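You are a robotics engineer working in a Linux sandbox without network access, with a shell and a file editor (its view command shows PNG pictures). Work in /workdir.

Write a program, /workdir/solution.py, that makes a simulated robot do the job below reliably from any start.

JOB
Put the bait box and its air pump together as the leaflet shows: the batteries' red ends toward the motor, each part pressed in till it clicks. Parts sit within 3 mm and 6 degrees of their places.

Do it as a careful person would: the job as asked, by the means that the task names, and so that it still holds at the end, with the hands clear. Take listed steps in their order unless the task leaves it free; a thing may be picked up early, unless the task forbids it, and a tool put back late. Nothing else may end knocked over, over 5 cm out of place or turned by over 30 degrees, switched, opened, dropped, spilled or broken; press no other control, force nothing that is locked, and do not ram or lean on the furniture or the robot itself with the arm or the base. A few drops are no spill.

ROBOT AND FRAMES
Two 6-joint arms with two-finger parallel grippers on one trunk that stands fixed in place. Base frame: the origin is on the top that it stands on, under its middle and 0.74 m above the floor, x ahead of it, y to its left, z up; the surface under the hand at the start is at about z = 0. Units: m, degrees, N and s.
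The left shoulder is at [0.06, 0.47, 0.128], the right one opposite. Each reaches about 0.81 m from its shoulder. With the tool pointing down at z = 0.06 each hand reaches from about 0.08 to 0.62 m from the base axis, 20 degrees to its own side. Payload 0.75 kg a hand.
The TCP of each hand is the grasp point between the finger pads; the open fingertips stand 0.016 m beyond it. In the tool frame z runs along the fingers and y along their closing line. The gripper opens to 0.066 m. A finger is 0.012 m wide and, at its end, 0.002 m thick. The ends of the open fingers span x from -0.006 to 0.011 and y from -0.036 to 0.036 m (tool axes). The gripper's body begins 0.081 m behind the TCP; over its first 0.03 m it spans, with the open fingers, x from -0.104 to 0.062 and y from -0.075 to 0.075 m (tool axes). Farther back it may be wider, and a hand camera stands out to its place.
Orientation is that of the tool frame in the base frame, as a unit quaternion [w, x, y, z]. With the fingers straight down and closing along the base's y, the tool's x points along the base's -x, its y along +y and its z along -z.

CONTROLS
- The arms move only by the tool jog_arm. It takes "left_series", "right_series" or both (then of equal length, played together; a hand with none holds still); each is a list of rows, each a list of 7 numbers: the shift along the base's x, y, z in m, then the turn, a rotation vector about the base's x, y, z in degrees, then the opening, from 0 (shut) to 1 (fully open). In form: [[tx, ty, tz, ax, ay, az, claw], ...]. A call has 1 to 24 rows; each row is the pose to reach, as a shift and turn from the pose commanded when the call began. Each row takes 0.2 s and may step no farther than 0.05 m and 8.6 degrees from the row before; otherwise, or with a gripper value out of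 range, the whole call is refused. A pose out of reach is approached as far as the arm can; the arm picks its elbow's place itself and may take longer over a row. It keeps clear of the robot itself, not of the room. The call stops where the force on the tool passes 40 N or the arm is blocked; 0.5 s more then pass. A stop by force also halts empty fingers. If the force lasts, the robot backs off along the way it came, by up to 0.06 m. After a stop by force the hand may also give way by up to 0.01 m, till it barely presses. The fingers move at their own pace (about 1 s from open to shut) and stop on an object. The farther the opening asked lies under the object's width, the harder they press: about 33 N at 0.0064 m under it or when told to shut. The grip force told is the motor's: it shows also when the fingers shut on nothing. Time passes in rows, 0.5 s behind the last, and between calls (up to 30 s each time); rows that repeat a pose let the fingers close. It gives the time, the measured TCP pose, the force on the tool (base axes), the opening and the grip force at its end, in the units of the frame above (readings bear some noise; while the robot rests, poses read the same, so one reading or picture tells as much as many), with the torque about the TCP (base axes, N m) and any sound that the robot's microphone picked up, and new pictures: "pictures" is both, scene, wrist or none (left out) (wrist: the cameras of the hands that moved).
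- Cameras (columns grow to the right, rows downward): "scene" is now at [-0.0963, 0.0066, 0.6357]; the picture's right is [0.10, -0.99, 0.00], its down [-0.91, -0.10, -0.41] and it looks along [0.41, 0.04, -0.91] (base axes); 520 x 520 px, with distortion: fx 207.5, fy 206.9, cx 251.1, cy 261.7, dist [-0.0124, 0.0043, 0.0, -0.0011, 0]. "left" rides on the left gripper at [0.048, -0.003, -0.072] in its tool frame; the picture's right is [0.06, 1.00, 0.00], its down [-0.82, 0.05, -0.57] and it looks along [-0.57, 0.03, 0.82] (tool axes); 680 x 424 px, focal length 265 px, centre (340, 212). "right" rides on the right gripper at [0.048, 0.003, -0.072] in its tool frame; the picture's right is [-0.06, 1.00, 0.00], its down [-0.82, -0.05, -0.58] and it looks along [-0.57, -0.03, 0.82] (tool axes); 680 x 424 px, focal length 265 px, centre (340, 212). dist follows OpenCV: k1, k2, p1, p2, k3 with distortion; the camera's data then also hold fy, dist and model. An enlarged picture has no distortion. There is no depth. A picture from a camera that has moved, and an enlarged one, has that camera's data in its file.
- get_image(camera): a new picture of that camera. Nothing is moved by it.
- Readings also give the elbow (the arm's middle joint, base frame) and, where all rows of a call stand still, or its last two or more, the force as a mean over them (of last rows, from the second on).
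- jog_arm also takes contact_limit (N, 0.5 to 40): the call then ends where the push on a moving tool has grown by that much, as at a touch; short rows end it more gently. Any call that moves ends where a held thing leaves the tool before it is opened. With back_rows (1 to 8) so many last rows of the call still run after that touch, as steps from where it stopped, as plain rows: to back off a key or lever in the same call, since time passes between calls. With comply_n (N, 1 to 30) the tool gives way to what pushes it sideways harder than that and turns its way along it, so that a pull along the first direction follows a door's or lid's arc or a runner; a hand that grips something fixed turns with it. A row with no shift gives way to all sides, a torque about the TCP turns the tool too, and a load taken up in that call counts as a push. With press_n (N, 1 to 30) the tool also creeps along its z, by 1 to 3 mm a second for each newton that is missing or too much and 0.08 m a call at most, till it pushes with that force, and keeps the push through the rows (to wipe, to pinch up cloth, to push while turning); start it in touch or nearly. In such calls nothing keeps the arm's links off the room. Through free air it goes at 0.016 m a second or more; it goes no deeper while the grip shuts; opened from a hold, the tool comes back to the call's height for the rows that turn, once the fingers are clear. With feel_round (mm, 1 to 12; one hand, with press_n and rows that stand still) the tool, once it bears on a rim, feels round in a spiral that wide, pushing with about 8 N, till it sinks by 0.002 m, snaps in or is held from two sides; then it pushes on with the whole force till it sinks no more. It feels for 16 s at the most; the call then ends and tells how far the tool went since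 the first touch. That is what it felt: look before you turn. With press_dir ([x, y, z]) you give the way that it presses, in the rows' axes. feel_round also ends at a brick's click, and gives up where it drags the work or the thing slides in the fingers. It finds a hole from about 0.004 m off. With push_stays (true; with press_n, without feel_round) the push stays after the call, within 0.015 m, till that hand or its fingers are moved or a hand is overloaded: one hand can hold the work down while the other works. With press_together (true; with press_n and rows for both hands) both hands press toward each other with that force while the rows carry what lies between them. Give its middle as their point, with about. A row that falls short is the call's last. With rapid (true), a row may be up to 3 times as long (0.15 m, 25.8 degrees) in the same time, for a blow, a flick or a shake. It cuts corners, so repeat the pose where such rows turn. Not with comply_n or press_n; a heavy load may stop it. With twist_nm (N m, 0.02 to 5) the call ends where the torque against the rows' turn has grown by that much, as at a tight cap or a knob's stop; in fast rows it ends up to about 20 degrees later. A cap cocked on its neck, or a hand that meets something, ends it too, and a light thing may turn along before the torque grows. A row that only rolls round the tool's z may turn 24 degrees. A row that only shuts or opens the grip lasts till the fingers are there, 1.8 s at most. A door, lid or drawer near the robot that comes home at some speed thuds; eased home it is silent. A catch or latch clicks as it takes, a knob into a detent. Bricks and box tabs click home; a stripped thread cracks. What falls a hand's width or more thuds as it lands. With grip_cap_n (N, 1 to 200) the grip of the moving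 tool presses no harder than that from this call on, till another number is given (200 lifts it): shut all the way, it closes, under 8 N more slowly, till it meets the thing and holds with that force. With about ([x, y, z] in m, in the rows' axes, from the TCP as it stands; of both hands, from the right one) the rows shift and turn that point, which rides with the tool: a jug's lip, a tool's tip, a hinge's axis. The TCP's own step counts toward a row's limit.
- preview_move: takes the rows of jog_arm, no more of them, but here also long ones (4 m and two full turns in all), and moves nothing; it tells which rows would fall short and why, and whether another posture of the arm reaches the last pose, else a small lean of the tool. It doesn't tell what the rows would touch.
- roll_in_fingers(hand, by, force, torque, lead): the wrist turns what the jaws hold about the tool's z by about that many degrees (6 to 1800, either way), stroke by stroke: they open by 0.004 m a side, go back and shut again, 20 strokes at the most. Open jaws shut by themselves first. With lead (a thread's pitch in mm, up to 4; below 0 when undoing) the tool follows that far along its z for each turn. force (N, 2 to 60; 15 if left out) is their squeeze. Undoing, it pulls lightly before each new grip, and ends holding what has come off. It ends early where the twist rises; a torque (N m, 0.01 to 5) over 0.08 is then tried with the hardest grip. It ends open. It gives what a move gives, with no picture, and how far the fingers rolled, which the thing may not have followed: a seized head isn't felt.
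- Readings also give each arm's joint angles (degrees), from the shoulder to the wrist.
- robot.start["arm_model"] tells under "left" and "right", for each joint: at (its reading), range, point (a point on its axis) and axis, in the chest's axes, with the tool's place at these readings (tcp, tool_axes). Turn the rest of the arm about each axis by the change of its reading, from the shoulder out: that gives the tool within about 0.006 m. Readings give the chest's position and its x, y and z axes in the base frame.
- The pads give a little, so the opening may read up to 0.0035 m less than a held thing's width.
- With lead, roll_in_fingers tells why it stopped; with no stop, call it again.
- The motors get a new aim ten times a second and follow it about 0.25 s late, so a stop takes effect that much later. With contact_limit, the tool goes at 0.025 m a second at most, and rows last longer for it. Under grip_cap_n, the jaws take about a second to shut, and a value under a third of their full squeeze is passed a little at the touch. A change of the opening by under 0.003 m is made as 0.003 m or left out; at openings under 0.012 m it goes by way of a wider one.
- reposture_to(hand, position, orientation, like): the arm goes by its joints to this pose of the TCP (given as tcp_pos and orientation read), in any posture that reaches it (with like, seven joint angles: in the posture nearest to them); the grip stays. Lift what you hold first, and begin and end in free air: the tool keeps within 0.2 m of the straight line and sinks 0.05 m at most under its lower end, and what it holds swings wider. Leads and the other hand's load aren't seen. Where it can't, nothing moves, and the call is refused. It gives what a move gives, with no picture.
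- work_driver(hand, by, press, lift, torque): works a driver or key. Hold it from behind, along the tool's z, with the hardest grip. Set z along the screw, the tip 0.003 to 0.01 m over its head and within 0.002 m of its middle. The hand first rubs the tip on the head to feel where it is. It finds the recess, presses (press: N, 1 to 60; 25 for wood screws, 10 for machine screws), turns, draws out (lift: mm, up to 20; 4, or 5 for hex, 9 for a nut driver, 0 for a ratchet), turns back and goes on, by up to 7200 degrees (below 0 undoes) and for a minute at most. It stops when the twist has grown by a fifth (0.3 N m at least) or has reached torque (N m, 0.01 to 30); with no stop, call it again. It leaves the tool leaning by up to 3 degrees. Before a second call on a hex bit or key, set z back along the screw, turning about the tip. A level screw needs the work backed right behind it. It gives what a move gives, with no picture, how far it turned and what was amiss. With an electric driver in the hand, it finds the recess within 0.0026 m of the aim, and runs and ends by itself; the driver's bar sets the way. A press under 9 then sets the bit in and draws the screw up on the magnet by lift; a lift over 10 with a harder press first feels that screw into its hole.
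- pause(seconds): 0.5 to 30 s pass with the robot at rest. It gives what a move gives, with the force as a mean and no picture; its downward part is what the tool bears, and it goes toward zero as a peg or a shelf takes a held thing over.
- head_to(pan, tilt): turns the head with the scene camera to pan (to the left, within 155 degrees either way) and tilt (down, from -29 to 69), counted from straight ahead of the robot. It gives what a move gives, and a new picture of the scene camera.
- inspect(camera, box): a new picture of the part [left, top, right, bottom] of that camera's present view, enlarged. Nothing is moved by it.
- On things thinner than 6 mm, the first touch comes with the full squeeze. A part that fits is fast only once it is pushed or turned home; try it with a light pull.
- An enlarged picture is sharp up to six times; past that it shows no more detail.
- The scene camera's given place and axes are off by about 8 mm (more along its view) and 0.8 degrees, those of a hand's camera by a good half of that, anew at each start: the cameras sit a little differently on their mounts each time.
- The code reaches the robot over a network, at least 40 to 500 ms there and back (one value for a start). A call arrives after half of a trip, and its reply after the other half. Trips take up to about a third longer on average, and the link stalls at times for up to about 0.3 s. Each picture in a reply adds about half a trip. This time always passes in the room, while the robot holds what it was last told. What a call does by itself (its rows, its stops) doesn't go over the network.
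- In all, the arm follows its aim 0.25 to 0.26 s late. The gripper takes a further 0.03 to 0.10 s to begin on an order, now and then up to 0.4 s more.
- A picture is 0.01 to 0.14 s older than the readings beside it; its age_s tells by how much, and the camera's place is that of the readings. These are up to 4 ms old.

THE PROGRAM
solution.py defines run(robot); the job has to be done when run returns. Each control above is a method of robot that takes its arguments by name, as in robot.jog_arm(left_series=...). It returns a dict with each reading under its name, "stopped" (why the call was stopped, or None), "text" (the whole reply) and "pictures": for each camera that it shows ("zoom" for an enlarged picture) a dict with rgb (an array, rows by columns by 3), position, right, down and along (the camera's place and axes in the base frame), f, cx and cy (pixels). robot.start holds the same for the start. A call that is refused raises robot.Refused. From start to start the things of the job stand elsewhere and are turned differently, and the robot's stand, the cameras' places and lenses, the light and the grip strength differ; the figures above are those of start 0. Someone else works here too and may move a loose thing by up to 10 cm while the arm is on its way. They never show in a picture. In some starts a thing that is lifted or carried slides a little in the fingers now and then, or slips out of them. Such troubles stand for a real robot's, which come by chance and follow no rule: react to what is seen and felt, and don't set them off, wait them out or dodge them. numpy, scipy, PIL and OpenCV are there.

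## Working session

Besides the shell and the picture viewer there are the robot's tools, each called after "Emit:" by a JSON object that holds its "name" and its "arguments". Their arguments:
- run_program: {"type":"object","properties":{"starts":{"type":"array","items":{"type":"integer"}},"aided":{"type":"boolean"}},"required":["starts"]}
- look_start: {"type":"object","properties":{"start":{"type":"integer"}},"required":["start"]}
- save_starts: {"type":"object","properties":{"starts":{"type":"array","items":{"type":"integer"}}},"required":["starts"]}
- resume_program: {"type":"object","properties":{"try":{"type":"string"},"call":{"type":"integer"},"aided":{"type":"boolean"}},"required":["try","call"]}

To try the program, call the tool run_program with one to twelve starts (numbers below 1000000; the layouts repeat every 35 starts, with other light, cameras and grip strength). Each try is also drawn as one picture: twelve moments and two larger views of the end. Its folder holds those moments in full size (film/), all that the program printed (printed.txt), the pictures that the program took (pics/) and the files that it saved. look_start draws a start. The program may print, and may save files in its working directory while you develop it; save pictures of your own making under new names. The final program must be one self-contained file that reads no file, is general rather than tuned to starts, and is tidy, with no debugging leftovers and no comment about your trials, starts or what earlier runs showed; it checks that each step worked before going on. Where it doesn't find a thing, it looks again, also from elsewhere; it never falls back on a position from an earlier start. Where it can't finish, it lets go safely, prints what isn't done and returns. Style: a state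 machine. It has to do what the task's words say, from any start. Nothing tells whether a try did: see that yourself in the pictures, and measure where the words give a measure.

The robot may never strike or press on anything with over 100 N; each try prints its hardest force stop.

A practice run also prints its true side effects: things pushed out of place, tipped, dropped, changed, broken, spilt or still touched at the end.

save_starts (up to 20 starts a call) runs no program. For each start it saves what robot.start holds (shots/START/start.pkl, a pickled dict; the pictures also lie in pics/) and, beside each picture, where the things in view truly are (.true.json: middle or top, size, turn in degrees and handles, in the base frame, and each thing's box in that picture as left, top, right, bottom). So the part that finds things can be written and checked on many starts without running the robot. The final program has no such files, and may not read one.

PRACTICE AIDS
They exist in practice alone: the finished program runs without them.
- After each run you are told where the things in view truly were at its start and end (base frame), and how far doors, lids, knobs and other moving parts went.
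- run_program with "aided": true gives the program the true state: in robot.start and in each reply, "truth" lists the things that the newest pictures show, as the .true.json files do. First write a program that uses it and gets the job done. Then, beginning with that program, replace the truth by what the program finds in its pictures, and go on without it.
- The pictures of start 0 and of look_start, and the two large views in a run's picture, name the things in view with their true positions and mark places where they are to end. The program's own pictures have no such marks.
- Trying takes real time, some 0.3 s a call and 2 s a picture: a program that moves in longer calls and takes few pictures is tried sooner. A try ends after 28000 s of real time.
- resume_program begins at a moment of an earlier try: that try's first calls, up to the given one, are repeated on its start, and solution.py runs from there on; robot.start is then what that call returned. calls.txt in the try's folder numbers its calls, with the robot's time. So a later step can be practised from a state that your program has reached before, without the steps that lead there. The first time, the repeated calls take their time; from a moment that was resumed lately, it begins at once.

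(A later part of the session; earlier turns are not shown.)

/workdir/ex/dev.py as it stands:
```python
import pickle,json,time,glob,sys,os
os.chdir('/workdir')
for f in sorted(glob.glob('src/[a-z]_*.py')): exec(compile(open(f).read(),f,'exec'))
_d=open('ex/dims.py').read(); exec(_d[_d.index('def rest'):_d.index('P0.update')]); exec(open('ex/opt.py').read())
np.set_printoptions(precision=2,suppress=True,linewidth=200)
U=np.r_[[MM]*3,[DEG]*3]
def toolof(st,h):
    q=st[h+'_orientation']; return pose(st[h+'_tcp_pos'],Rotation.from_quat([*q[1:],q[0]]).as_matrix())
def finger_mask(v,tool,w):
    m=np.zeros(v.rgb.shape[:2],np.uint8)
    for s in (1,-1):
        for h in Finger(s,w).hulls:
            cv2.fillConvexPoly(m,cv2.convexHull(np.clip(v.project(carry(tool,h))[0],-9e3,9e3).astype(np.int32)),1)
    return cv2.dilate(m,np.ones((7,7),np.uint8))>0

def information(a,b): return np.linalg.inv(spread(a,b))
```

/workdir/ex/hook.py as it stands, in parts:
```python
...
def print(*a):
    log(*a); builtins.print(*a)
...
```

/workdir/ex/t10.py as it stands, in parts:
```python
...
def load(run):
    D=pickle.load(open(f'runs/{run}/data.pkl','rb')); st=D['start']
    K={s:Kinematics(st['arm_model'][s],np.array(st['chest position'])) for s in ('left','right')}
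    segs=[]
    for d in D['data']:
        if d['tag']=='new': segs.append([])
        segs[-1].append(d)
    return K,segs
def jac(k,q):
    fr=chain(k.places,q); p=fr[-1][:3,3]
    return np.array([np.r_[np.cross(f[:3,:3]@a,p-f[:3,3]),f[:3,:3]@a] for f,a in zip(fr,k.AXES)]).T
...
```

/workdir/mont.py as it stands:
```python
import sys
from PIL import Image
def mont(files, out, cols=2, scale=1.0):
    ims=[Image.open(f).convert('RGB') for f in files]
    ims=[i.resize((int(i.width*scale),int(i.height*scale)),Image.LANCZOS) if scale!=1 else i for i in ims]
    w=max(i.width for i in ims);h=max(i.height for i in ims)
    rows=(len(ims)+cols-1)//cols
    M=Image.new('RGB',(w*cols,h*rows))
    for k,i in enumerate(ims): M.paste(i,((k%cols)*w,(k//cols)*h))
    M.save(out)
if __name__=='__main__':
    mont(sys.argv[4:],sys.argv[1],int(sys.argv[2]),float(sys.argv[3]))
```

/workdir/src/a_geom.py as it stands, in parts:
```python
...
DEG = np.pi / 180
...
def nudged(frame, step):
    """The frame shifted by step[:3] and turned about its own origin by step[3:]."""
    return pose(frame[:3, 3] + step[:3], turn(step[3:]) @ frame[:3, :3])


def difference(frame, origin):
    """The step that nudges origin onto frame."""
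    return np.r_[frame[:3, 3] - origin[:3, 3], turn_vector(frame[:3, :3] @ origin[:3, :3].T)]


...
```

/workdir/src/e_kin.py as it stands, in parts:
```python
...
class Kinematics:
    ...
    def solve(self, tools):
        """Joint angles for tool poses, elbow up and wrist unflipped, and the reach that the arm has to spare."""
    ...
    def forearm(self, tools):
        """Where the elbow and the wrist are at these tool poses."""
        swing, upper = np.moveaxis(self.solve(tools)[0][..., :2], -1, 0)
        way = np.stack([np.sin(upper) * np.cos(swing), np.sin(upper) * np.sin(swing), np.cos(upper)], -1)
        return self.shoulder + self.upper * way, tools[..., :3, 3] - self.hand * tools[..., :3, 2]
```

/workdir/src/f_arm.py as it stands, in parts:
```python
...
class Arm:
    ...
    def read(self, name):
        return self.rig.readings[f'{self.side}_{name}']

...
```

```bash
cd /workdir && cat > ex/t11.py <<'E'
__name__='x'; exec(open('/workdir/ex/t10.py').read())
for run in sys.argv[1:]:
    K,segs=load(run)
    for n,seg in enumerate(segs):
        k=K[seg[0]['side']]; cmd=seg[0]['reading']; Q=[];C=[]
        for d in seg:
            cmd=nudged(cmd,d['d']*[1,1,1,DEG,DEG,DEG]); C.append(k.solve(cmd)[0]); Q.append(d['angles'])
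        Q,C=map(np.array,(Q,C)); E=(C-Q)/DEG; dQ=np.diff(Q,axis=0,prepend=Q[:1])/DEG
        print(run,seg[0]['side'],Q[0]/DEG)
        if n<2:
            print('   ',' '.join('[%.2f±%.2f %.2f±%.2f band %.2f]'%(E[dQ[:,j]<-.25,j].mean(),E[dQ[:,j]<-.25,j].std(),E[dQ[:,j]>.25,j].mean(),E[dQ[:,j]>.25,j].std(),E[dQ[:,j]>.25,j].mean()-E[dQ[:,j]<-.25,j].mean()) for j in range(6)))
        elif run==sys.argv[2] or run==sys.argv[1]:
            for i,d in enumerate(seg):
                J=jac(k,d['angles'])
                print('%-5s'%d['tag'],'E',E[i].round(2),'dq',dQ[i].round(2),'F',d['F'],'T',d['T'],'pos',(difference(d['reading'],seg[0]['reading'])/U).round(1),'arm',J[2,[1,2,4]].round(2), d['stopped'] or '')
E
python3 ex/t11.py 012_start2 012_start13 012_start8 2>&1 | grep -v Warn
```

```text
012_start2 right [63.44 33.38 54.25  0.13 92.56  3.34]
    [-0.23±0.09 0.05±0.10 band 0.29] [-1.42±0.19 -0.05±0.13 band 1.37] [0.27±0.26 0.93±0.25 band 0.67] [-0.20±0.18 0.21±0.13 band 0.42] [-0.30±0.23 0.08±0.18 band 0.37] [-0.36±0.17 0.04±0.15 band 0.40]
012_start2 left [-71.26  41.43  40.74  -0.34  98.07  28.59]
    [-0.15±0.11 0.10±0.08 band 0.25] [-0.82±0.45 0.82±0.65 band 1.64] [-1.64±0.88 -0.62±0.60 band 1.02] [-0.11±0.13 0.25±0.16 band 0.36] [0.39±0.45 0.89±0.62 band 0.50] [-0.14±0.14 0.18±0.14 band 0.32]
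012_start2 left [  0.14  19.08 102.26  -0.27  58.54   0.06]
new   E [0. 0. 0. 0. 0. 0.] dq [0. 0. 0. 0. 0. 0.] F [-1.3, -0.2, 2.6] T [-0.08, 0.09, 0.03] pos [0. 0. 0. 0. 0. 0.] arm [-0.36 -0.26 -0.  ] 
down  E [ 0.    0.29  0.06 -0.   -0.13  0.  ] dq [-0.    0.11  0.27 -0.   -0.61  0.  ] F [1.1, 0.3, 4.6] T [-0.06, 0.21, 0.07] pos [ 0.3  0.  -1.9  0.  -0.2  0. ] arm [-0.36 -0.26 -0.  ] 
down  E [-0.03  0.29  0.09 -0.   -0.15 -0.03] dq [ 0.03  0.41  0.3  -0.   -0.71  0.04] F [0.5, -0.2, 4.8] T [-0.06, 0.29, 0.04] pos [ 0.4  0.2 -5.8  0.  -0.2  0. ] arm [-0.36 -0.25 -0.  ] 
down  E [-0.03  0.11  0.19  0.   -0.07 -0.03] dq [-0.    0.6   0.22 -0.   -0.82  0.  ] F [2.0, 0.0, 5.0] T [-0.05, 0.29, 0.03] pos [  1.1   0.2 -10.5   0.   -0.2   0. ] arm [-0.36 -0.25 -0.  ] 
down  E [-0.02  0.03  0.26  0.   -0.06 -0.01] dq [-0.02  0.51  0.23 -0.   -0.74 -0.01] F [1.8, 0.0, 4.4] T [-0.06, 0.28, 0.01] pos [  1.5   0.1 -14.7   0.   -0.2   0. ] arm [-0.36 -0.25 -0.  ] 
down  E [ 0.    0.25  0.13 -0.   -0.15  0.  ] dq [-0.02  0.22  0.42 -0.   -0.64 -0.01] F [1.1, 1.4, 3.8] T [-0.07, 0.25, 0.03] pos [  0.7   0.  -17.9   0.   -0.2   0. ] arm [-0.36 -0.25 -0.  ] 
down  E [-0.02  0.09  0.36 -0.   -0.33 -0.01] dq [ 0.02  0.6   0.06 -0.   -0.55  0.02] F [-1.3, 0.2, 3.8] T [-0.08, 0.25, 0.04] pos [  1.3   0.1 -21.9   0.   -0.1   0. ] arm [-0.36 -0.25 -0.  ] 
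down  E [ 0.   -0.07  0.64 -0.   -0.35  0.  ] dq [-0.02  0.62 -0.01 -0.   -0.72 -0.01] F [1.5, 0.4, 4.2] T [-0.02, 0.25, 0.04] pos [  2.9   0.  -25.7   0.   -0.2   0. ] arm [-0.36 -0.24 -0.  ] 
down  E [ 0.   -0.02  0.6  -0.   -0.35  0.  ] dq [ 0.    0.41  0.31 -0.   -0.72  0.  ] F [1.9, 0.5, 4.7] T [-0.06, 0.28, 0.01] pos [  2.7   0.  -29.6   0.   -0.2   0. ] arm [-0.36 -0.24 -0.  ] 
down  E [-0.02  0.06  0.37 -0.   -0.2  -0.01] dq [ 0.02  0.4   0.48 -0.   -0.88  0.02] F [2.0, -0.5, 4.2] T [-0.05, 0.26, 0.03] pos [  1.9   0.1 -34.1   0.   -0.2   0. ] arm [-0.36 -0.24 -0.  ] 
down  E [ 0.    0.15  0.41 -0.   -0.33  0.  ] dq [-0.02  0.39  0.21 -0.   -0.6  -0.01] F [0.9, 0.3, 4.4] T [-0.03, 0.24, 0.05] pos [  1.9   0.  -37.4   0.   -0.2   0. ] arm [-0.36 -0.24 -0.  ] 
down  E [ 0.02  0.08  0.4  -0.   -0.25  0.02] dq [-0.02  0.56  0.25 -0.   -0.81 -0.01] F [1.0, -0.9, 4.0] T [-0.03, 0.28, 0.03] pos [  2.   -0.1 -41.9   0.   -0.2   0. ] arm [-0.36 -0.23 -0.  ] 
down  E [ 0.    0.31  0.29 -0.   -0.37  0.  ] dq [ 0.02  0.26  0.34 -0.   -0.6   0.02] F [1.1, 0.4, 4.4] T [-0.04, 0.27, 0.02] pos [  1.3   0.  -44.9   0.   -0.2   0. ] arm [-0.36 -0.23 -0.  ] 
down  E [ 0.    0.78  0.49 -0.   -1.04  0.01] dq [ 0.    0.04  0.02 -0.   -0.05  0.  ] F [-1.6, 0.2, 17.3] T [-0.09, 0.37, 0.07] pos [  1.3   0.  -45.2   0.   -0.2   0. ] arm [-0.36 -0.23 -0.  ] 
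down  E [-0.02  1.33  0.53 -0.01 -1.52 -0.  ] dq [ 0.02 -0.04  0.16 -0.   -0.24  0.02] F [-7.0, 0.1, 28.3] T [-0.05, 0.5, 0.03] pos [  1.1   0.1 -45.6   0.   -0.3   0. ] arm [-0.36 -0.23 -0.  ] 
down  E [-0.02  2.02  0.59 -0.31 -2.04  0.31] dq [-0.   -0.17  0.13  0.3  -0.2  -0.31] F [-3.2, 0.5, 3.5] T [-0.04, -0.05, 0.02] pos [  1.2   0.9 -45.1   0.2  -0.6   0.1] arm [-0.36 -0.23 -0.  ] stopped in row 1 (left hand): the force on the tool passed its limit at 45 N (the readings are from after the stop); the commanded pose is now the measured one
down  E [ 0.    2.55  0.78 -0.31 -2.75  0.33] dq [-0.02 -0.    0.    0.   -0.   -0.02] F [-0.7, 1.2, 10.1] T [-0.05, 0.32, 0.01] pos [  1.2   0.8 -45.1   0.2  -0.6   0.1] arm [-0.36 -0.23 -0.  ] 
down  E [ 0.    3.25  0.64 -0.32 -2.98  0.34] dq [-0.   -0.17  0.31  0.   -0.49 -0.  ] F [-4.3, 0.4, 22.1] T [-0.07, 0.49, 0.02] pos [  1.1   0.8 -45.3   0.2  -0.9   0.1] arm [-0.36 -0.23 -0.  ] 
down  E [ 0.    3.84  0.68 -0.32 -3.49  0.34] dq [ 0.   -0.05  0.13  0.   -0.19 -0.  ] F [-10.7, 0.6, 33.1] T [-0.08, 0.63, 0.01] pos [  1.    0.8 -45.5   0.2  -1.    0.1] arm [-0.36 -0.23 -0.  ] 
up    E [ 0.    3.33  0.53 -0.32 -2.82  0.34] dq [ 0.   -0.02 -0.01 -0.    0.04  0.  ] F [-7.2, 0.9, 22.4] T [-0.03, 0.34, 0.05] pos [  1.    0.8 -45.3   0.2  -1.    0.1] arm [-0.36 -0.23 -0.  ] 
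up    E [ 0.    2.8   0.36 -0.31 -2.13  0.33] dq [ 0.   -0.01 -0.01 -0.    0.02  0.  ] F [-7.0, 0.9, 12.9] T [-0.02, -0.13, 0.01] pos [  1.    0.8 -45.2   0.2  -1.    0.1] arm [-0.36 -0.23 -0.  ] 
up    E [ 0.02  2.38  0.07 -0.31 -1.31  0.46] dq [-0.02 -0.11  0.1   0.   -0.1  -0.13] F [-4.0, 1.2, -0.9] T [-0.07, -0.2, 0.04] pos [  0.9   0.7 -44.9   0.2  -1.1   0.2] arm [-0.36 -0.23 -0.  ] 
up    E [ 0.15  1.8   0.09 -0.31 -1.54  0.46] dq [-0.13  0.06 -0.21 -0.    0.95 -0.01] F [-6.0, -0.3, -1.2] T [0.0, -0.22, 0.01] pos [ -1.1  -0.1 -44.5   0.2  -0.3   0.1] arm [-0.36 -0.23 -0.  ] 
up    E [ 0.13  1.31  0.07 -0.3  -1.49  0.56] dq [ 0.02 -0.02 -0.19 -0.    0.67 -0.1 ] F [-2.9, 0.7, -4.9] T [0.0, -0.25, 0.0] pos [ -2.1   0.  -43.6   0.2   0.1   0.2] arm [-0.35 -0.23 -0.  ] 
up    E [ 0.13  0.89  0.17 -0.3  -1.63  0.55] dq [ 0.   -0.09 -0.31 -0.    0.86  0.  ] F [0.5, 0.2, -6.1] T [0.0, -0.27, 0.0] pos [ -2.8   0.  -41.8   0.2   0.6   0.2] arm [-0.35 -0.23  0.  ] 
up    E [ 0.13  0.67  0.3  -0.3  -1.54  0.54] dq [-0.   -0.28 -0.35  0.    0.64 -0.  ] F [0.9, 0.2, -7.0] T [-0.01, -0.28, 0.02] pos [ -2.1   0.  -38.6   0.2   0.6   0.2] arm [-0.35 -0.23  0.  ] 
up    E [ 0.16  0.6   0.28 -0.29 -1.57  0.57] dq [-0.03 -0.42 -0.22 -0.    0.75 -0.03] F [0.6, 0.3, -7.3] T [0.0, -0.29, 0.01] pos [ -2.5  -0.2 -35.1   0.2   0.7   0.2] arm [-0.35 -0.24  0.  ] 
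up    E [ 0.18  0.73  0.47 -0.29 -1.77  0.58] dq [-0.02 -0.61 -0.43  0.    0.93 -0.02] F [0.6, -1.0, -6.6] T [-0.03, -0.24, 0.0] pos [ -1.8  -0.3 -29.5   0.2   0.6   0.2] arm [-0.35 -0.24  0.  ] 
up    E [ 0.18  0.62  0.49 -0.29 -1.68  0.46] dq [-0.   -0.36 -0.28  0.    0.64  0.11] F [1.6, 0.9, -6.2] T [-0.01, -0.29, -0.02] pos [ -1.6  -0.3 -26.1   0.2   0.6   0.1] arm [-0.36 -0.24  0.  ] 
up    E [ 0.21  0.62  0.51 -0.28 -1.7   0.49] dq [-0.03 -0.46 -0.29 -0.    0.75 -0.03] F [-0.3, -0.2, -6.6] T [0.0, -0.26, -0.01] pos [ -1.6  -0.5 -22.    0.2   0.6   0.1] arm [-0.36 -0.24  0.  ] 
up    E [ 0.19  0.6   0.59 -0.28 -1.77  0.47] dq [ 0.02 -0.44 -0.36  0.    0.8   0.02] F [0.4, -0.4, -7.8] T [0.01, -0.26, 0.03] pos [ -1.4  -0.4 -17.7   0.2   0.6   0.1] arm [-0.36 -0.25  0.  ] 
up    E [ 0.26  0.77  0.42 -0.28 -1.76  0.53] dq [-0.06 -0.61 -0.12 -0.    0.73 -0.06] F [0.3, 0.7, -7.2] T [-0.01, -0.24, 0.04] pos [ -2.3  -0.8 -13.4   0.2   0.6   0.1] arm [-0.35 -0.25  0.  ] 
up    E [ 0.22  0.66  0.48 -0.28 -1.71  0.49] dq [ 0.03 -0.33 -0.35  0.    0.68  0.03] F [0.7, 0.0, -6.8] T [0.0, -0.26, -0.02] pos [-2.  -0.6 -9.8  0.2  0.6  0.1] arm [-0.35 -0.25  0.  ] 
up    E [ 0.21  0.53  0.75 -0.27 -1.97  0.47] dq [ 0.02 -0.29 -0.58 -0.    0.99  0.02] F [0.6, 0.3, -8.0] T [-0.01, -0.26, 0.01] pos [-1.4 -0.5 -5.4  0.2  0.7  0.1] arm [-0.36 -0.25  0.  ] 
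up    E [ 0.24  0.69  0.59 -0.27 -1.85  0.5 ] dq [-0.03 -0.58 -0.15  0.    0.62 -0.03] F [0.3, -0.3, -6.4] T [0.02, -0.3, 0.01] pos [-1.9 -0.7 -1.1  0.2  0.6  0.1] arm [-0.35 -0.25  0.  ] 
012_start13 right [63.43 33.31 54.08  0.35 92.93  3.35]
    [-0.24±0.12 -0.08±0.08 band 0.16] [-1.16±0.18 0.26±0.19 band 1.41] [-0.49±0.35 0.18±0.27 band 0.66] [-0.01±0.12 0.32±0.18 band 0.33] [0.20±0.23 0.61±0.26 band 0.41] [-0.38±0.18 -0.08±0.15 band 0.30]
012_start13 left [-70.92  40.05  43.49  -0.34  96.7   29.43]
    [-0.10±0.08 0.05±0.05 band 0.15] [-1.23±0.41 0.35±0.35 band 1.58] [-0.65±0.41 0.13±0.41 band 0.78] [-0.19±0.11 0.18±0.13 band 0.37] [-0.18±0.24 0.35±0.28 band 0.53] [-0.22±0.19 0.02±0.17 band 0.25]
012_start13 left [ -0.11  18.7  102.56  -0.27  58.29  -0.09]
new   E [0. 0. 0. 0. 0. 0.] dq [0. 0. 0. 0. 0. 0.] F [2.1, 0.0, 3.2] T [-0.02, 0.18, 0.03] pos [0. 0. 0. 0. 0. 0.] arm [-0.36 -0.26 -0.  ] 
down  E [ 0.03  0.05 -0.03 -0.    0.09  0.03] dq [-0.03  0.35  0.37 -0.   -0.83 -0.03] F [1.4, 0.0, 4.8] T [-0.05, 0.27, 0.04] pos [ 0.2 -0.2 -3.8  0.  -0.1  0. ] arm [-0.36 -0.26 -0.  ] 
down  E [ 0.05  0.03 -0.12 -0.    0.2   0.05] dq [-0.02  0.43  0.41 -0.   -0.85 -0.01] F [1.5, 0.3, 4.9] T [-0.05, 0.29, 0.04] pos [ 0.  -0.3 -8.3  0.  -0.1  0. ] arm [-0.36 -0.25 -0.  ] 
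down  E [ 0.02  0.07 -0.12 -0.    0.17  0.02] dq [ 0.03  0.38  0.33 -0.   -0.71  0.04] F [1.8, 0.5, 4.8] T [0.03, 0.3, 0.02] pos [ -0.1  -0.1 -12.1   0.   -0.1   0. ] arm [-0.36 -0.25 -0.  ] 
down  E [-0.02  0.11 -0.13  0.    0.14 -0.02] dq [ 0.03  0.39  0.32 -0.   -0.71  0.04] F [0.4, 0.7, 3.3] T [-0.03, 0.29, 0.02] pos [ -0.2   0.1 -15.9   0.   -0.1   0. ] arm [-0.36 -0.25 -0.  ] 
down  E [-0.02  0.13 -0.11  0.    0.1  -0.02] dq [ 0.    0.42  0.28 -0.   -0.7   0.  ] F [1.6, 0.5, 4.3] T [-0.03, 0.27, 0.01] pos [ -0.2   0.1 -19.7   0.   -0.1   0. ] arm [-0.36 -0.25 -0.  ] 
down  E [-0.02  0.13 -0.05 -0.    0.03 -0.02] dq [ 0.    0.44  0.22 -0.   -0.67  0.  ] F [0.7, 1.0, 3.8] T [-0.03, 0.26, 0.03] pos [  0.    0.1 -23.4   0.   -0.1   0. ] arm [-0.36 -0.25 -0.  ] 
down  E [-0.05  0.07 -0.03  0.    0.07 -0.05] dq [ 0.03  0.52  0.26 -0.   -0.78  0.04] F [1.6, 0.4, 5.0] T [-0.02, 0.28, 0.03] pos [  0.2   0.3 -27.7   0.   -0.1   0. ] arm [-0.36 -0.24 -0.  ] 
down  E [-0.03  0.07 -0.09 -0.    0.13  0.08] dq [-0.02  0.46  0.33 -0.   -0.79 -0.13] F [1.4, 0.1, 4.9] T [0.0, 0.27, 0.01] pos [  0.    0.2 -31.9  -0.   -0.1   0.1] arm [-0.36 -0.24 -0.  ] 
down  E [-0.06  0.09 -0.04 -0.    0.06  0.05] dq [ 0.03  0.45  0.22 -0.   -0.67  0.04] F [2.0, -0.6, 4.3] T [-0.04, 0.28, -0.01] pos [  0.1   0.4 -35.6  -0.   -0.1   0.1] arm [-0.36 -0.24 -0.  ] 
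down  E [-0.03  0.07 -0.09 -0.    0.13  0.08] dq [-0.03  0.5   0.29 -0.   -0.79 -0.03] F [1.3, -0.1, 4.6] T [0.01, 0.29, 0.03] pos [  0.    0.2 -39.9  -0.   -0.1   0.1] arm [-0.36 -0.24 -0.  ] 
down  E [-0.05  0.14 -0.09 -0.    0.06  0.07] dq [ 0.02  0.43  0.24 -0.   -0.66  0.02] F [1.5, 0.4, 4.2] T [0.0, 0.29, 0.04] pos [ -0.1   0.3 -43.5  -0.   -0.1   0.1] arm [-0.36 -0.23 -0.  ] 
down  E [-0.06  0.23 -0.01 -0.   -0.11  0.05] dq [ 0.02  0.4   0.16 -0.   -0.56  0.02] F [0.2, -0.4, 8.7] T [0.01, 0.34, 0.0] pos [  0.    0.4 -46.6  -0.   -0.1   0.1] arm [-0.36 -0.23 -0.  ] 
down  E [-0.06  0.76  0.1  -0.   -0.63  0.06] dq [-0.   -0.02  0.11 -0.   -0.2   0.  ] F [-2.7, 0.5, 20.6] T [0.01, 0.47, -0.02] pos [  0.    0.4 -46.9  -0.   -0.2   0.1] arm [-0.36 -0.23 -0.  ] 
down  E [-0.05  1.38  0.09 -0.01 -1.01  0.08] dq [-0.02 -0.11  0.22 -0.   -0.34 -0.02] F [-7.4, 0.0, 30.9] T [-0.03, 0.58, 0.01] pos [ -0.1   0.3 -47.1   0.   -0.5   0.1] arm [-0.36 -0.23 -0.  ] 
up    E [-0.06  0.89 -0.11 -0.   -0.33  0.06] dq [ 0.02 -0.03 -0.01 -0.    0.04  0.02] F [-5.5, -1.4, 20.2] T [0.0, 0.2, 0.0] pos [ -0.1   0.4 -46.9   0.   -0.5   0.1] arm [-0.36 -0.23 -0.  ] 
up    E [-0.06  0.41 -0.32 -0.    0.36  0.05] dq [ 0.   -0.03 -0.01  0.    0.04 -0.  ] F [-4.2, -1.2, 11.7] T [0.0, -0.19, 0.0] pos [ -0.1   0.4 -46.7   0.   -0.5   0.1] arm [-0.36 -0.23 -0.  ] 
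up    E [-0.06 -0.08 -0.45  0.    0.53 -0.07] dq [ 0.   -0.01 -0.09  0.    0.56  0.11] F [-2.5, 0.1, -0.4] T [-0.02, -0.27, 0.05] pos [ -1.4   0.4 -46.3   0.    0.    0. ] arm [-0.35 -0.23 -0.  ] 
up    E [-0.1  -0.52 -0.73  0.    0.57 -0.1 ] dq [ 0.03 -0.04  0.04  0.    0.69  0.03] F [-2.6, -0.2, -3.4] T [-0.06, -0.28, 0.01] pos [ -4.    0.6 -46.2  -0.    0.7  -0. ] arm [-0.35 -0.23  0.  ] 
up    E [-0.13 -0.92 -1.04  0.01  0.81 -0.14] dq [ 0.03 -0.08  0.05  0.    0.49  0.03] F [-0.8, 0.1, -6.4] T [0.03, -0.28, 0.01] pos [ -5.9   0.8 -45.9  -0.    1.1  -0. ] arm [-0.35 -0.23  0.  ] 
up    E [-0.1  -1.17 -0.98  0.01  0.65 -0.11] dq [-0.03 -0.23 -0.32  0.    0.89 -0.04] F [0.5, 0.1, -7.2] T [0.03, -0.29, 0.03] pos [ -6.4   0.6 -43.2  -0.    1.5  -0. ] arm [-0.35 -0.23  0.  ] 
up    E [-0.08 -1.13 -1.    0.01  0.64 -0.09] dq [-0.02 -0.5  -0.25  0.    0.75 -0.02] F [0.9, -0.2, -7.2] T [-0.01, -0.29, -0.01] pos [ -6.4   0.5 -39.1  -0.    1.5  -0. ] arm [-0.35 -0.23  0.  ] 
up    E [-0.08 -1.27 -0.81  0.01  0.47 -0.09] dq [ 0.   -0.31 -0.47  0.    0.9  -0.01] F [0.4, 0.1, -7.8] T [-0.03, -0.29, 0.05] pos [ -5.8   0.5 -35.2  -0.    1.6  -0. ] arm [-0.35 -0.23  0.  ] 
up    E [-0.11 -1.07 -1.05  0.01  0.62 -0.12] dq [ 0.03 -0.65 -0.05  0.    0.58  0.03] F [0.8, -1.1, -6.8] T [0.01, -0.3, -0.03] pos [ -6.4   0.7 -31.   -0.    1.5  -0. ] arm [-0.35 -0.24  0.  ] 
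up    E [-0.13 -1.17 -0.89  0.    0.57 -0.14] dq [ 0.02 -0.34 -0.45  0.    0.79  0.01] F [0.0, -0.1, -7.3] T [-0.02, -0.28, 0.0] pos [ -5.6   0.8 -27.   -0.    1.5  -0. ] arm [-0.35 -0.24  0.  ] 
up    E [-0.1  -1.31 -0.89  0.01  0.6  -0.11] dq [-0.03 -0.29 -0.31  0.    0.71 -0.04] F [1.1, 0.8, -6.6] T [-0.02, -0.3, 0.01] pos [ -5.6   0.6 -23.9  -0.    1.6  -0. ] arm [-0.35 -0.24  0.  ] 
up    E [-0.07 -1.25 -0.97  0.01  0.73 -0.07] dq [-0.03 -0.48 -0.24  0.    0.61 -0.04] F [0.4, 0.0, -7.5] T [-0.01, -0.27, 0.05] pos [ -5.4   0.4 -19.9  -0.    1.5  -0. ] arm [-0.35 -0.24  0.  ] 
up    E [-0.1  -1.33 -0.84  0.01  0.57 -0.11] dq [ 0.03 -0.33 -0.46  0.    0.9   0.03] F [0.9, 0.4, -6.8] T [-0.01, -0.3, 0.01] pos [ -5.1   0.6 -15.9  -0.    1.6  -0. ] arm [-0.35 -0.24  0.  ] 
up    E [-0.1  -1.33 -0.88  0.01  0.61 -0.11] dq [ 0.   -0.41 -0.29  0.    0.7  -0.  ] F [1.1, 0.3, -6.6] T [-0.02, -0.27, 0.01] pos [ -5.1   0.6 -12.1  -0.    1.6  -0. ] arm [-0.35 -0.25  0.  ] 
up    E [-0.08 -1.29 -0.84  0.01  0.64 -0.09] dq [-0.02 -0.43 -0.4   0.    0.71 -0.02] F [0.5, -0.3, -7.1] T [-0.05, -0.31, 0.0] pos [-4.5  0.5 -7.7 -0.   1.5 -0. ] arm [-0.35 -0.25  0.  ] 
up    E [-0.13 -1.31 -0.9   0.    0.6  -0.14] dq [ 0.05 -0.37 -0.29  0.    0.78  0.04] F [0.4, 0.3, -6.0] T [-0.05, -0.3, 0.0] pos [-4.9  0.8 -4.1 -0.   1.6 -0. ] arm [-0.35 -0.25  0.  ] 
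012_start8 right [63.53 32.41 56.08  0.13 91.29  3.27]
    [-0.22±0.10 0.04±0.10 band 0.26] [-1.74±0.15 -0.27±0.12 band 1.46] [0.61±0.23 1.24±0.26 band 0.63] [-0.09±0.15 0.29±0.15 band 0.38] [-0.69±0.20 -0.38±0.25 band 0.31] [-0.57±0.16 -0.20±0.12 band 0.37]
012_start8 left [-70.99  40.4   43.02  -0.53  96.99  28.93]
    [-0.09±0.11 0.20±0.06 band 0.29] [-1.30±0.18 0.27±0.31 band 1.57] [-0.41±0.38 0.38±0.32 band 0.78] [-0.27±0.16 0.12±0.14 band 0.40] [-0.04±0.30 0.32±0.30 band 0.36] [-0.29±0.12 0.12±0.15 band 0.41]
012_start8 left [  0.1   18.95 102.54  -0.27  58.51  -0.45]
```

```bash
cd /workdir && cat > ex/t12.py <<'E'
__name__='x'; exec(open('/workdir/ex/t10.py').read())
from scipy.optimize import least_squares
for run in sys.argv[1:]:
    K,segs=load(run)
    for n,seg in enumerate(segs):
        k=K[seg[0]['side']]; cmd=seg[0]['reading']; Q=[];C=[]
        for d in seg:
            cmd=nudged(cmd,d['d']*[1,1,1,DEG,DEG,DEG]); C.append(k.solve(cmd)[0]); Q.append(d['angles'])
        Q,C=map(np.array,(Q,C)); E=(C-Q); W=np.array([np.r_[d['F'],d['T']] for d in seg]); Js=np.array([jac(k,q) for q in Q])
        m=min(61,len(E)); E,W,Js=E[:m],W[:m],Js[:m]
        A=np.c_[E/DEG,np.ones(m)]; x=np.linalg.lstsq(A,W,rcond=None)[0]
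        print(run,n,'resid',np.std(A@x-W,0),'of',W.std(0))
        if n==0 and run==sys.argv[1]:
            print(x[:6].T); print('pinvJv',-np.linalg.pinv(Js[0][:3].T)); print('invJ',-np.linalg.inv(Js[0].T))
E
python3 ex/t12.py 012_start13 012_start2 012_start8 2>&1 | grep -v Warn
```

```text
012_start13 0 resid [1.38 2.59 1.43 0.09 0.05 0.02] of [4.28 8.32 3.73 0.23 0.12 0.03]
[[ -3.71  -4.29   5.92  -8.81  -0.76   4.03]
 [ -5.33  -8.83   9.64 -24.26  -3.15   4.48]
 [ -3.13   0.31   9.26 -13.33   0.53   3.22]
 [  0.05   0.01  -0.29   0.58   0.39  -0.  ]
 [ -0.11  -0.02   0.13  -0.39  -0.19   0.08]
 [ -0.01   0.03   0.04   0.13   0.02   0.09]]
pinvJv [[ 1.62 -0.6   0.94  0.69  1.15 -0.  ]
 [-0.81 -1.2   1.89 -0.35  2.3  -0.  ]
 [ 0.    1.62  0.82 -0.   -0.2  -0.  ]]
invJ [[ 1.91 -1.8   2.81  0.01 -1.02  1.91]
 [-0.96 -3.61  5.63 -0.01 -2.02 -0.97]
 [-0.   -0.18  3.62 -0.   -3.44 -0.02]
 [ 0.19  0.72 -1.12 -0.45  1.3   0.18]
 [ 0.38 -0.36  0.56 -0.89 -0.65  0.34]
 [-0.   -0.    0.01  0.01 -0.01  1.  ]]
012_start13 1 resid [1.42 4.04 2.05 0.11 0.05 0.02] of [ 4.04 11.78  4.79  0.24  0.1   0.02]
012_start13 2 resid [0.9  0.4  1.24 0.02 0.08 0.02] of [2.25 0.54 9.36 0.02 0.3  0.02]
012_start2 0 resid [1.94 3.75 2.17 0.13 0.1  0.02] of [4.44 8.87 4.05 0.22 0.16 0.02]
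012_start2 1 resid [1.84 5.08 2.49 0.13 0.05 0.02] of [ 4.17 12.13  4.94  0.22  0.08  0.02]
012_start2 2 resid [1.31 0.47 1.52 0.02 0.07 0.02] of [ 3.17  0.55 10.47  0.03  0.29  0.02]
012_start8 0 resid [1.65 3.45 2.1  0.12 0.06 0.02] of [4.25 8.41 3.72 0.19 0.1  0.02]
012_start8 1 resid [1.26 3.23 1.67 0.09 0.04 0.02] of [ 3.93 11.14  4.69  0.22  0.07  0.03]
012_start8 2 resid [1.25 0.36 1.36 0.02 0.07 0.02] of [2.29 0.39 9.27 0.02 0.3  0.02]
```

```bash
cd /workdir && python3 - <<'E'
__name__='x'; exec(open('/workdir/ex/t10.py').read())
D=pickle.load(open('runs/012_start2/data.pkl','rb')); st=D['start']
print(st['arm_model']['left']['range'], st['arm_model']['left']['at']); K,segs=load('012_start2'); print(K['left'].limits/DEG, K['left'].upper,K['left'].fore,K['left'].hand)
print(segs[0][0]['q'],segs[0][0]['angles']/DEG)
E
grep -h "out of reach" runs/011_*/log.txt | cut -c1-260; sed -n 178,186p runs/011_start15/calls.txt | cut -c1-900
```

```text
[[-175.0, 175.0], [-104.0, 70.0], [0.0, 0.0], [2.0, 178.0], [-175.0, 175.0], [-105.0, 126.0], [-175.0, 175.0]] [62.75, 33.23, 0.0, 38.56, 0.05, 109.2, 62.5]
[[-175.    175.  ]
 [ -92.76   81.24]
 [  -9.24  166.76]
 [-175.    175.  ]
 [-105.    126.  ]
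 [-175.    175.  ]] 0.30589009464185 0.29998263283063575 0.19982975253950547
[63.5, 22.1, 0.0, 65.5, 0.1, 92.6, 3.3] [63.44 33.38 54.25  0.13 92.56  3.34]
  call 51 t104 {} stopped: None {'left hand out of reach, approached as far as the arm can': "row 1 (row 1: the arm can't take that pose from this posture; short by 0.0 m and 3.0 degrees)"} F [0.6, -6.1, 1.9] w 0.0246
  call 68 t119 {} stopped: None {'right hand out of reach, approached as far as the arm can': "row 2 (row 2: the arm would meet the robot's body; short by 0.008 m and 0.0 degrees)"} F [-1.5, 0.2, 4.5] w 0.062
  call 69 t120 {} stopped: None {'right hand out of reach, approached as far as the arm can': "row 1 (row 1: the arm would meet the robot's body; short by 0.008 m and 0.0 degrees)"} F [-1.2, -0.3, 3.8] w 0.062
  call 70 t121 {} stopped: None {'right hand out of reach, approached as far as the arm can': "row 1 (row 1: the arm would meet the robot's body; short by 0.008 m and 0.0 degrees)"} F [-1.4, 0.4, 3.9] w 0.062
  call 71 t122 {} stopped: None {'right hand out of reach, approached as far as the arm can': "row 1 (row 1: the arm would meet the robot's body; short by 0.007 m and 0.0 degrees)"} F [-1.0, 0.5, 3.8] w 0.062
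  call 72 t123 {} stopped: None {'right hand out of reach, approached as far as the arm can': "row 1 (row 1: the arm would meet the robot's body; short by 0.008 m and 0.0 degrees)"} F [-1.6, -0.9, 3.4] w 0.062
  call 73 t124 {} stopped: None {'right hand out of reach, approached as far as the arm can': "row 1 (row 1: the arm would meet the robot's body; short by 0.008 m and 0.0 degrees)"} F [-1.7, -0.6, 3.0] w 0.062
  call 74 t125 {} stopped: None {'right hand out of reach, approached as far as the arm can': "row 1 (row 1: the arm would meet the robot's body; short by 0.007 m and 0.0 degrees)"} F [-0.8, -0.6, 2.7] w 0.062
  call 75 t126 {} stopped: None {'right hand out of reach, approached as far as the arm can': "row 1 (row 1: the arm would meet the robot's body; short by 0.007 m and 0.0 degrees)"} F [-1.1, -0.3, 3.3] w 0.062
  call 183 t297 {} stopped: None {'left hand out of reach, approached as far as the arm can': 'row 17 (row 17: joint 5 at its end (1 is at the shoulder); short by 0.019 m and 2.0 degrees)'} F [3.5, -5.8, 2.4] w 0.0242
  call 53 t80 {} stopped: None {'left hand out of reach, approached as far as the arm can': "row 1 (row 1: the arm can't take that pose from this posture; short by 0.0 m and 3.0 degrees)"} F [-0.3, 2.8, -1.6] w 0.0243
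  call 184 t264 {} stopped: None {'left hand out of reach, approached as far as the arm can': "row 1 (row 1: the arm can't take that pose from this posture; short by 0.0 m and 4.0 degrees)"} F [-1.1, 3.1, -2.0] w 0.0378
  call 221 t311 {} stopped: None {'left hand out of reach, approached as far as the arm can': "row 1 (row 1: the arm can't take that pose from this posture; short by 0.0 m and 4.0 degrees)"} F [-4.9, 7.1, -3.0] w 0.0522
  call 321 t435 {} stopped: None {'left hand out of reach, approached as far as the arm can': "row 1 (row 1: the arm can't take that pose from this posture; short by 0.0 m and 3.0 degrees)"} F [0.0, -0.1, -0.1] w 0.0334
178 287.3 s jog_arm
179 288.6 s jog_arm
180 290.0 s jog_arm
181 291.9 s jog_arm
182 292.2 s get_image
183 297.1 s jog_arm
184 298.8 s jog_arm
185 299.1 s get_image
186 300.0 s inspect
```

```bash
cd /workdir && grep -l "robot's body" runs/011_*/log.txt; awk '/TAKE pump right cost 6.1/,/PUT pump/' runs/011_start15/log.txt | cut -c1-200 | head -20; python3 - <<'E'
__name__='x'; exec(open('/workdir/ex/t10.py').read())
K,segs=load('012_start2')
for n in (19,20,21):
    o=pickle.load(open(f'runs/011_start15/o{n:03d}.pkl','rb')); t=o['tools']['right'][0]; print(n,t[:3,3],t[:3,:3].T.round(2).tolist(),K['right'].solve(t)[0]/DEG, K['right'].forearm(t))
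E
ls runs/011_start15/film
```

```text
runs/011_start15/log.txt
TAKE pump right cost 6.1 call 61 [ 0.71 -0.04 -0.71] hold 19
  look 19 right: box 0.98/160 d8.0,0.8 x2; pump 0.83/745 d4.8,0.6 x22; NO-batt 0.59/52 d2.7,0.4 x2; NO-pipe 0.00/0 d0.1,0.0 x0
  look 20 right: pump 0.80/609 d0.7,0.4 x2; NO-pipe 0.00/0 d0.0,0.0 x0
  settle True 1 [-11.1   0.6  10.4  -0.3   0.   -0.1] -> [ 0.1  1.2  0.2  0.1  0.1 -0.1]
  call 68 t119 {} stopped: None {'right hand out of reach, approached as far as the arm can': "row 2 (row 2: the arm would meet the robot's body; short by 0.008 m and 0.0 degrees)"} F [-1.5, 0.2, 4.5]
  call 69 t120 {} stopped: None {'right hand out of reach, approached as far as the arm can': "row 1 (row 1: the arm would meet the robot's body; short by 0.008 m and 0.0 degrees)"} F [-1.2, -0.3, 3.8
  call 70 t121 {} stopped: None {'right hand out of reach, approached as far as the arm can': "row 1 (row 1: the arm would meet the robot's body; short by 0.008 m and 0.0 degrees)"} F [-1.4, 0.4, 3.9]
  call 71 t122 {} stopped: None {'right hand out of reach, approached as far as the arm can': "row 1 (row 1: the arm would meet the robot's body; short by 0.007 m and 0.0 degrees)"} F [-1.0, 0.5, 3.8]
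  call 72 t123 {} stopped: None {'right hand out of reach, approached as far as the arm can': "row 1 (row 1: the arm would meet the robot's body; short by 0.008 m and 0.0 degrees)"} F [-1.6, -0.9, 3.4
  call 73 t124 {} stopped: None {'right hand out of reach, approached as far as the arm can': "row 1 (row 1: the arm would meet the robot's body; short by 0.008 m and 0.0 degrees)"} F [-1.7, -0.6, 3.0
  call 74 t125 {} stopped: None {'right hand out of reach, approached as far as the arm can': "row 1 (row 1: the arm would meet the robot's body; short by 0.007 m and 0.0 degrees)"} F [-0.8, -0.6, 2.7
  call 75 t126 {} stopped: None {'right hand out of reach, approached as far as the arm can': "row 1 (row 1: the arm would meet the robot's body; short by 0.007 m and 0.0 degrees)"} F [-1.1, -0.3, 3.3
  settle False 8 [-14.    2.   14.3   0.1   0.1  -0.1] -> [-5.2  0.2  5.1  0.1  0.1  0.1]
  width 0.0413 32.3 [-1.2, -0.5, 2.0]
  look 21 right: pump 0.87/515 d0.4,0.5 x0; NO-batt 0.56/40 d0.5,0.1 x0; NO-pipe 0.00/0 d0.5,0.1 x0
  in hand [ 0.47  0.38  6.61 -0.39 -0.46 -0.24] 0.0413 [1.0, 0.2, -8.0]
PUT pump call 78
19 [ 0.04 -0.29  0.09] [[-0.7, 0.03, -0.71], [0.05, 1.0, -0.01], [0.71, -0.04, -0.7]] [131.39   4.08 127.96 -30.59  84.1  147.13] (array([ 0.05, -0.45,  0.43]), array([-0.1 , -0.29,  0.23]))
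20 [ 0.07 -0.29  0.06] [[-0.71, 0.03, -0.71], [0.05, 1.0, -0.01], [0.71, -0.04, -0.71]] [125.87   6.51 132.72 -34.35  75.86 147.78] (array([ 0.04, -0.44,  0.43]), array([-0.08, -0.28,  0.2 ]))
21 [ 0.09 -0.3   0.08] [[-0.7, 0.02, -0.71], [0.05, 1.0, -0.02], [0.71, -0.05, -0.7]] [121.57   0.43 134.02 -36.26  78.67 141.89] (array([ 0.06, -0.47,  0.43]), array([-0.05, -0.29,  0.22]))
00_0s.png
01_24s.png
02_58s.png
03_75s.png
04_97s.png
05_125s.png
06_164s.png
07_207s.png
08_258s.png
09_304s.png
10_377s.png
11_460s.png
```

```bash
cd /workdir && awk '/TAKE battery right/,/Traceback/' runs/011_start0/log.txt | grep -E "look|TAKE|TRUTH|INSERT" | cut -c1-330; python3 mont.py v/a.png 3 0.65 $(ls runs/011_start2/o*.jpg | sed -n '36,44p')
```

```text
TAKE battery right cost 1.7 call 89 [-0.  0. -1.] hold 0
  look 29 right: NO-box 0.70/172 d14.1,9.2 x129; batt 0.77/176 d2.4,0.3 x3
  look 30 right: NO-box 0.09/16 d6.5,1.0 x15; batt 0.73/155 d0.3,0.1 x0
  look 31 right: NO-box 0.00/0 d1.4,0.3 x0; batt 0.61/96 d0.7,0.2 x0
INSERT battery call 103
  look 32 right: NO-lid 0.07/32 d3.9,0.3 x4; NO-pump 0.03/14 d2.5,1.3 x1; NO-batt 0.53/81 d0.7,0.1 x0
  look 33 scene: NO-box 0.00/0 d0.0,0.0 x0; NO-lid 0.01/6 d0.9,0.1 x0; NO-pump 0.10/38 d2.1,1.7 x1; batt 1.00/119 d0.1,0.0 x0
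  look 34 right: NO-lid 0.03/14 d3.0,0.2 x2; NO-pump 0.09/51 d4.9,3.2 x7; NO-batt 0.58/88 d0.6,0.2 x0
  look 35 scene: NO-box 0.00/0 d0.0,0.0 x0; NO-lid 0.02/8 d2.2,0.5 x2; NO-pump 0.04/5 d2.0,0.3 x0; batt 0.95/72 d0.0,0.0 x0
  look 36 right: NO-lid 0.09/36 d5.6,0.6 x15; NO-pump 0.14/84 d7.6,2.2 x9; NO-batt 0.27/28 d1.4,1.6 x0
  look 37 right: NO-lid 0.05/30 d2.8,2.9 x5; NO-pump 0.08/72 d5.8,2.2 x8; batt 0.84/115 d6.3,4.7 x8
  look 38 scene: NO-box 0.00/0 d0.0,0.0 x0; NO-lid 0.01/2 d0.3,0.2 x0; NO-pump 0.09/17 d2.4,1.6 x6
  TRUTH bait box [184 -27  43] y-170 t0; bait box lid [184 -27  97] y-170 t0; air pump [191 -65 120] y-170 t0; battery [365  28  13] y72 t0; battery [235 -14 105] y-172 t68; battery cover [503 295  17] y-48 t0; air pipe [ 464 -286   77] y-91 t3; hatch plug [448 -51  15] y121 t0
TAKE cover left cost 1.1 call 131 [ 0.17 -0.19 -0.97] hold 5
  look 39 left: cove 1.00/240 d1.6,0.2 x1
  look 40 left: NO-cove 0.00/0 d0.0,0.0 x0
  look 41 left: NO-cove 0.00/0 d0.0,0.0 x0
```

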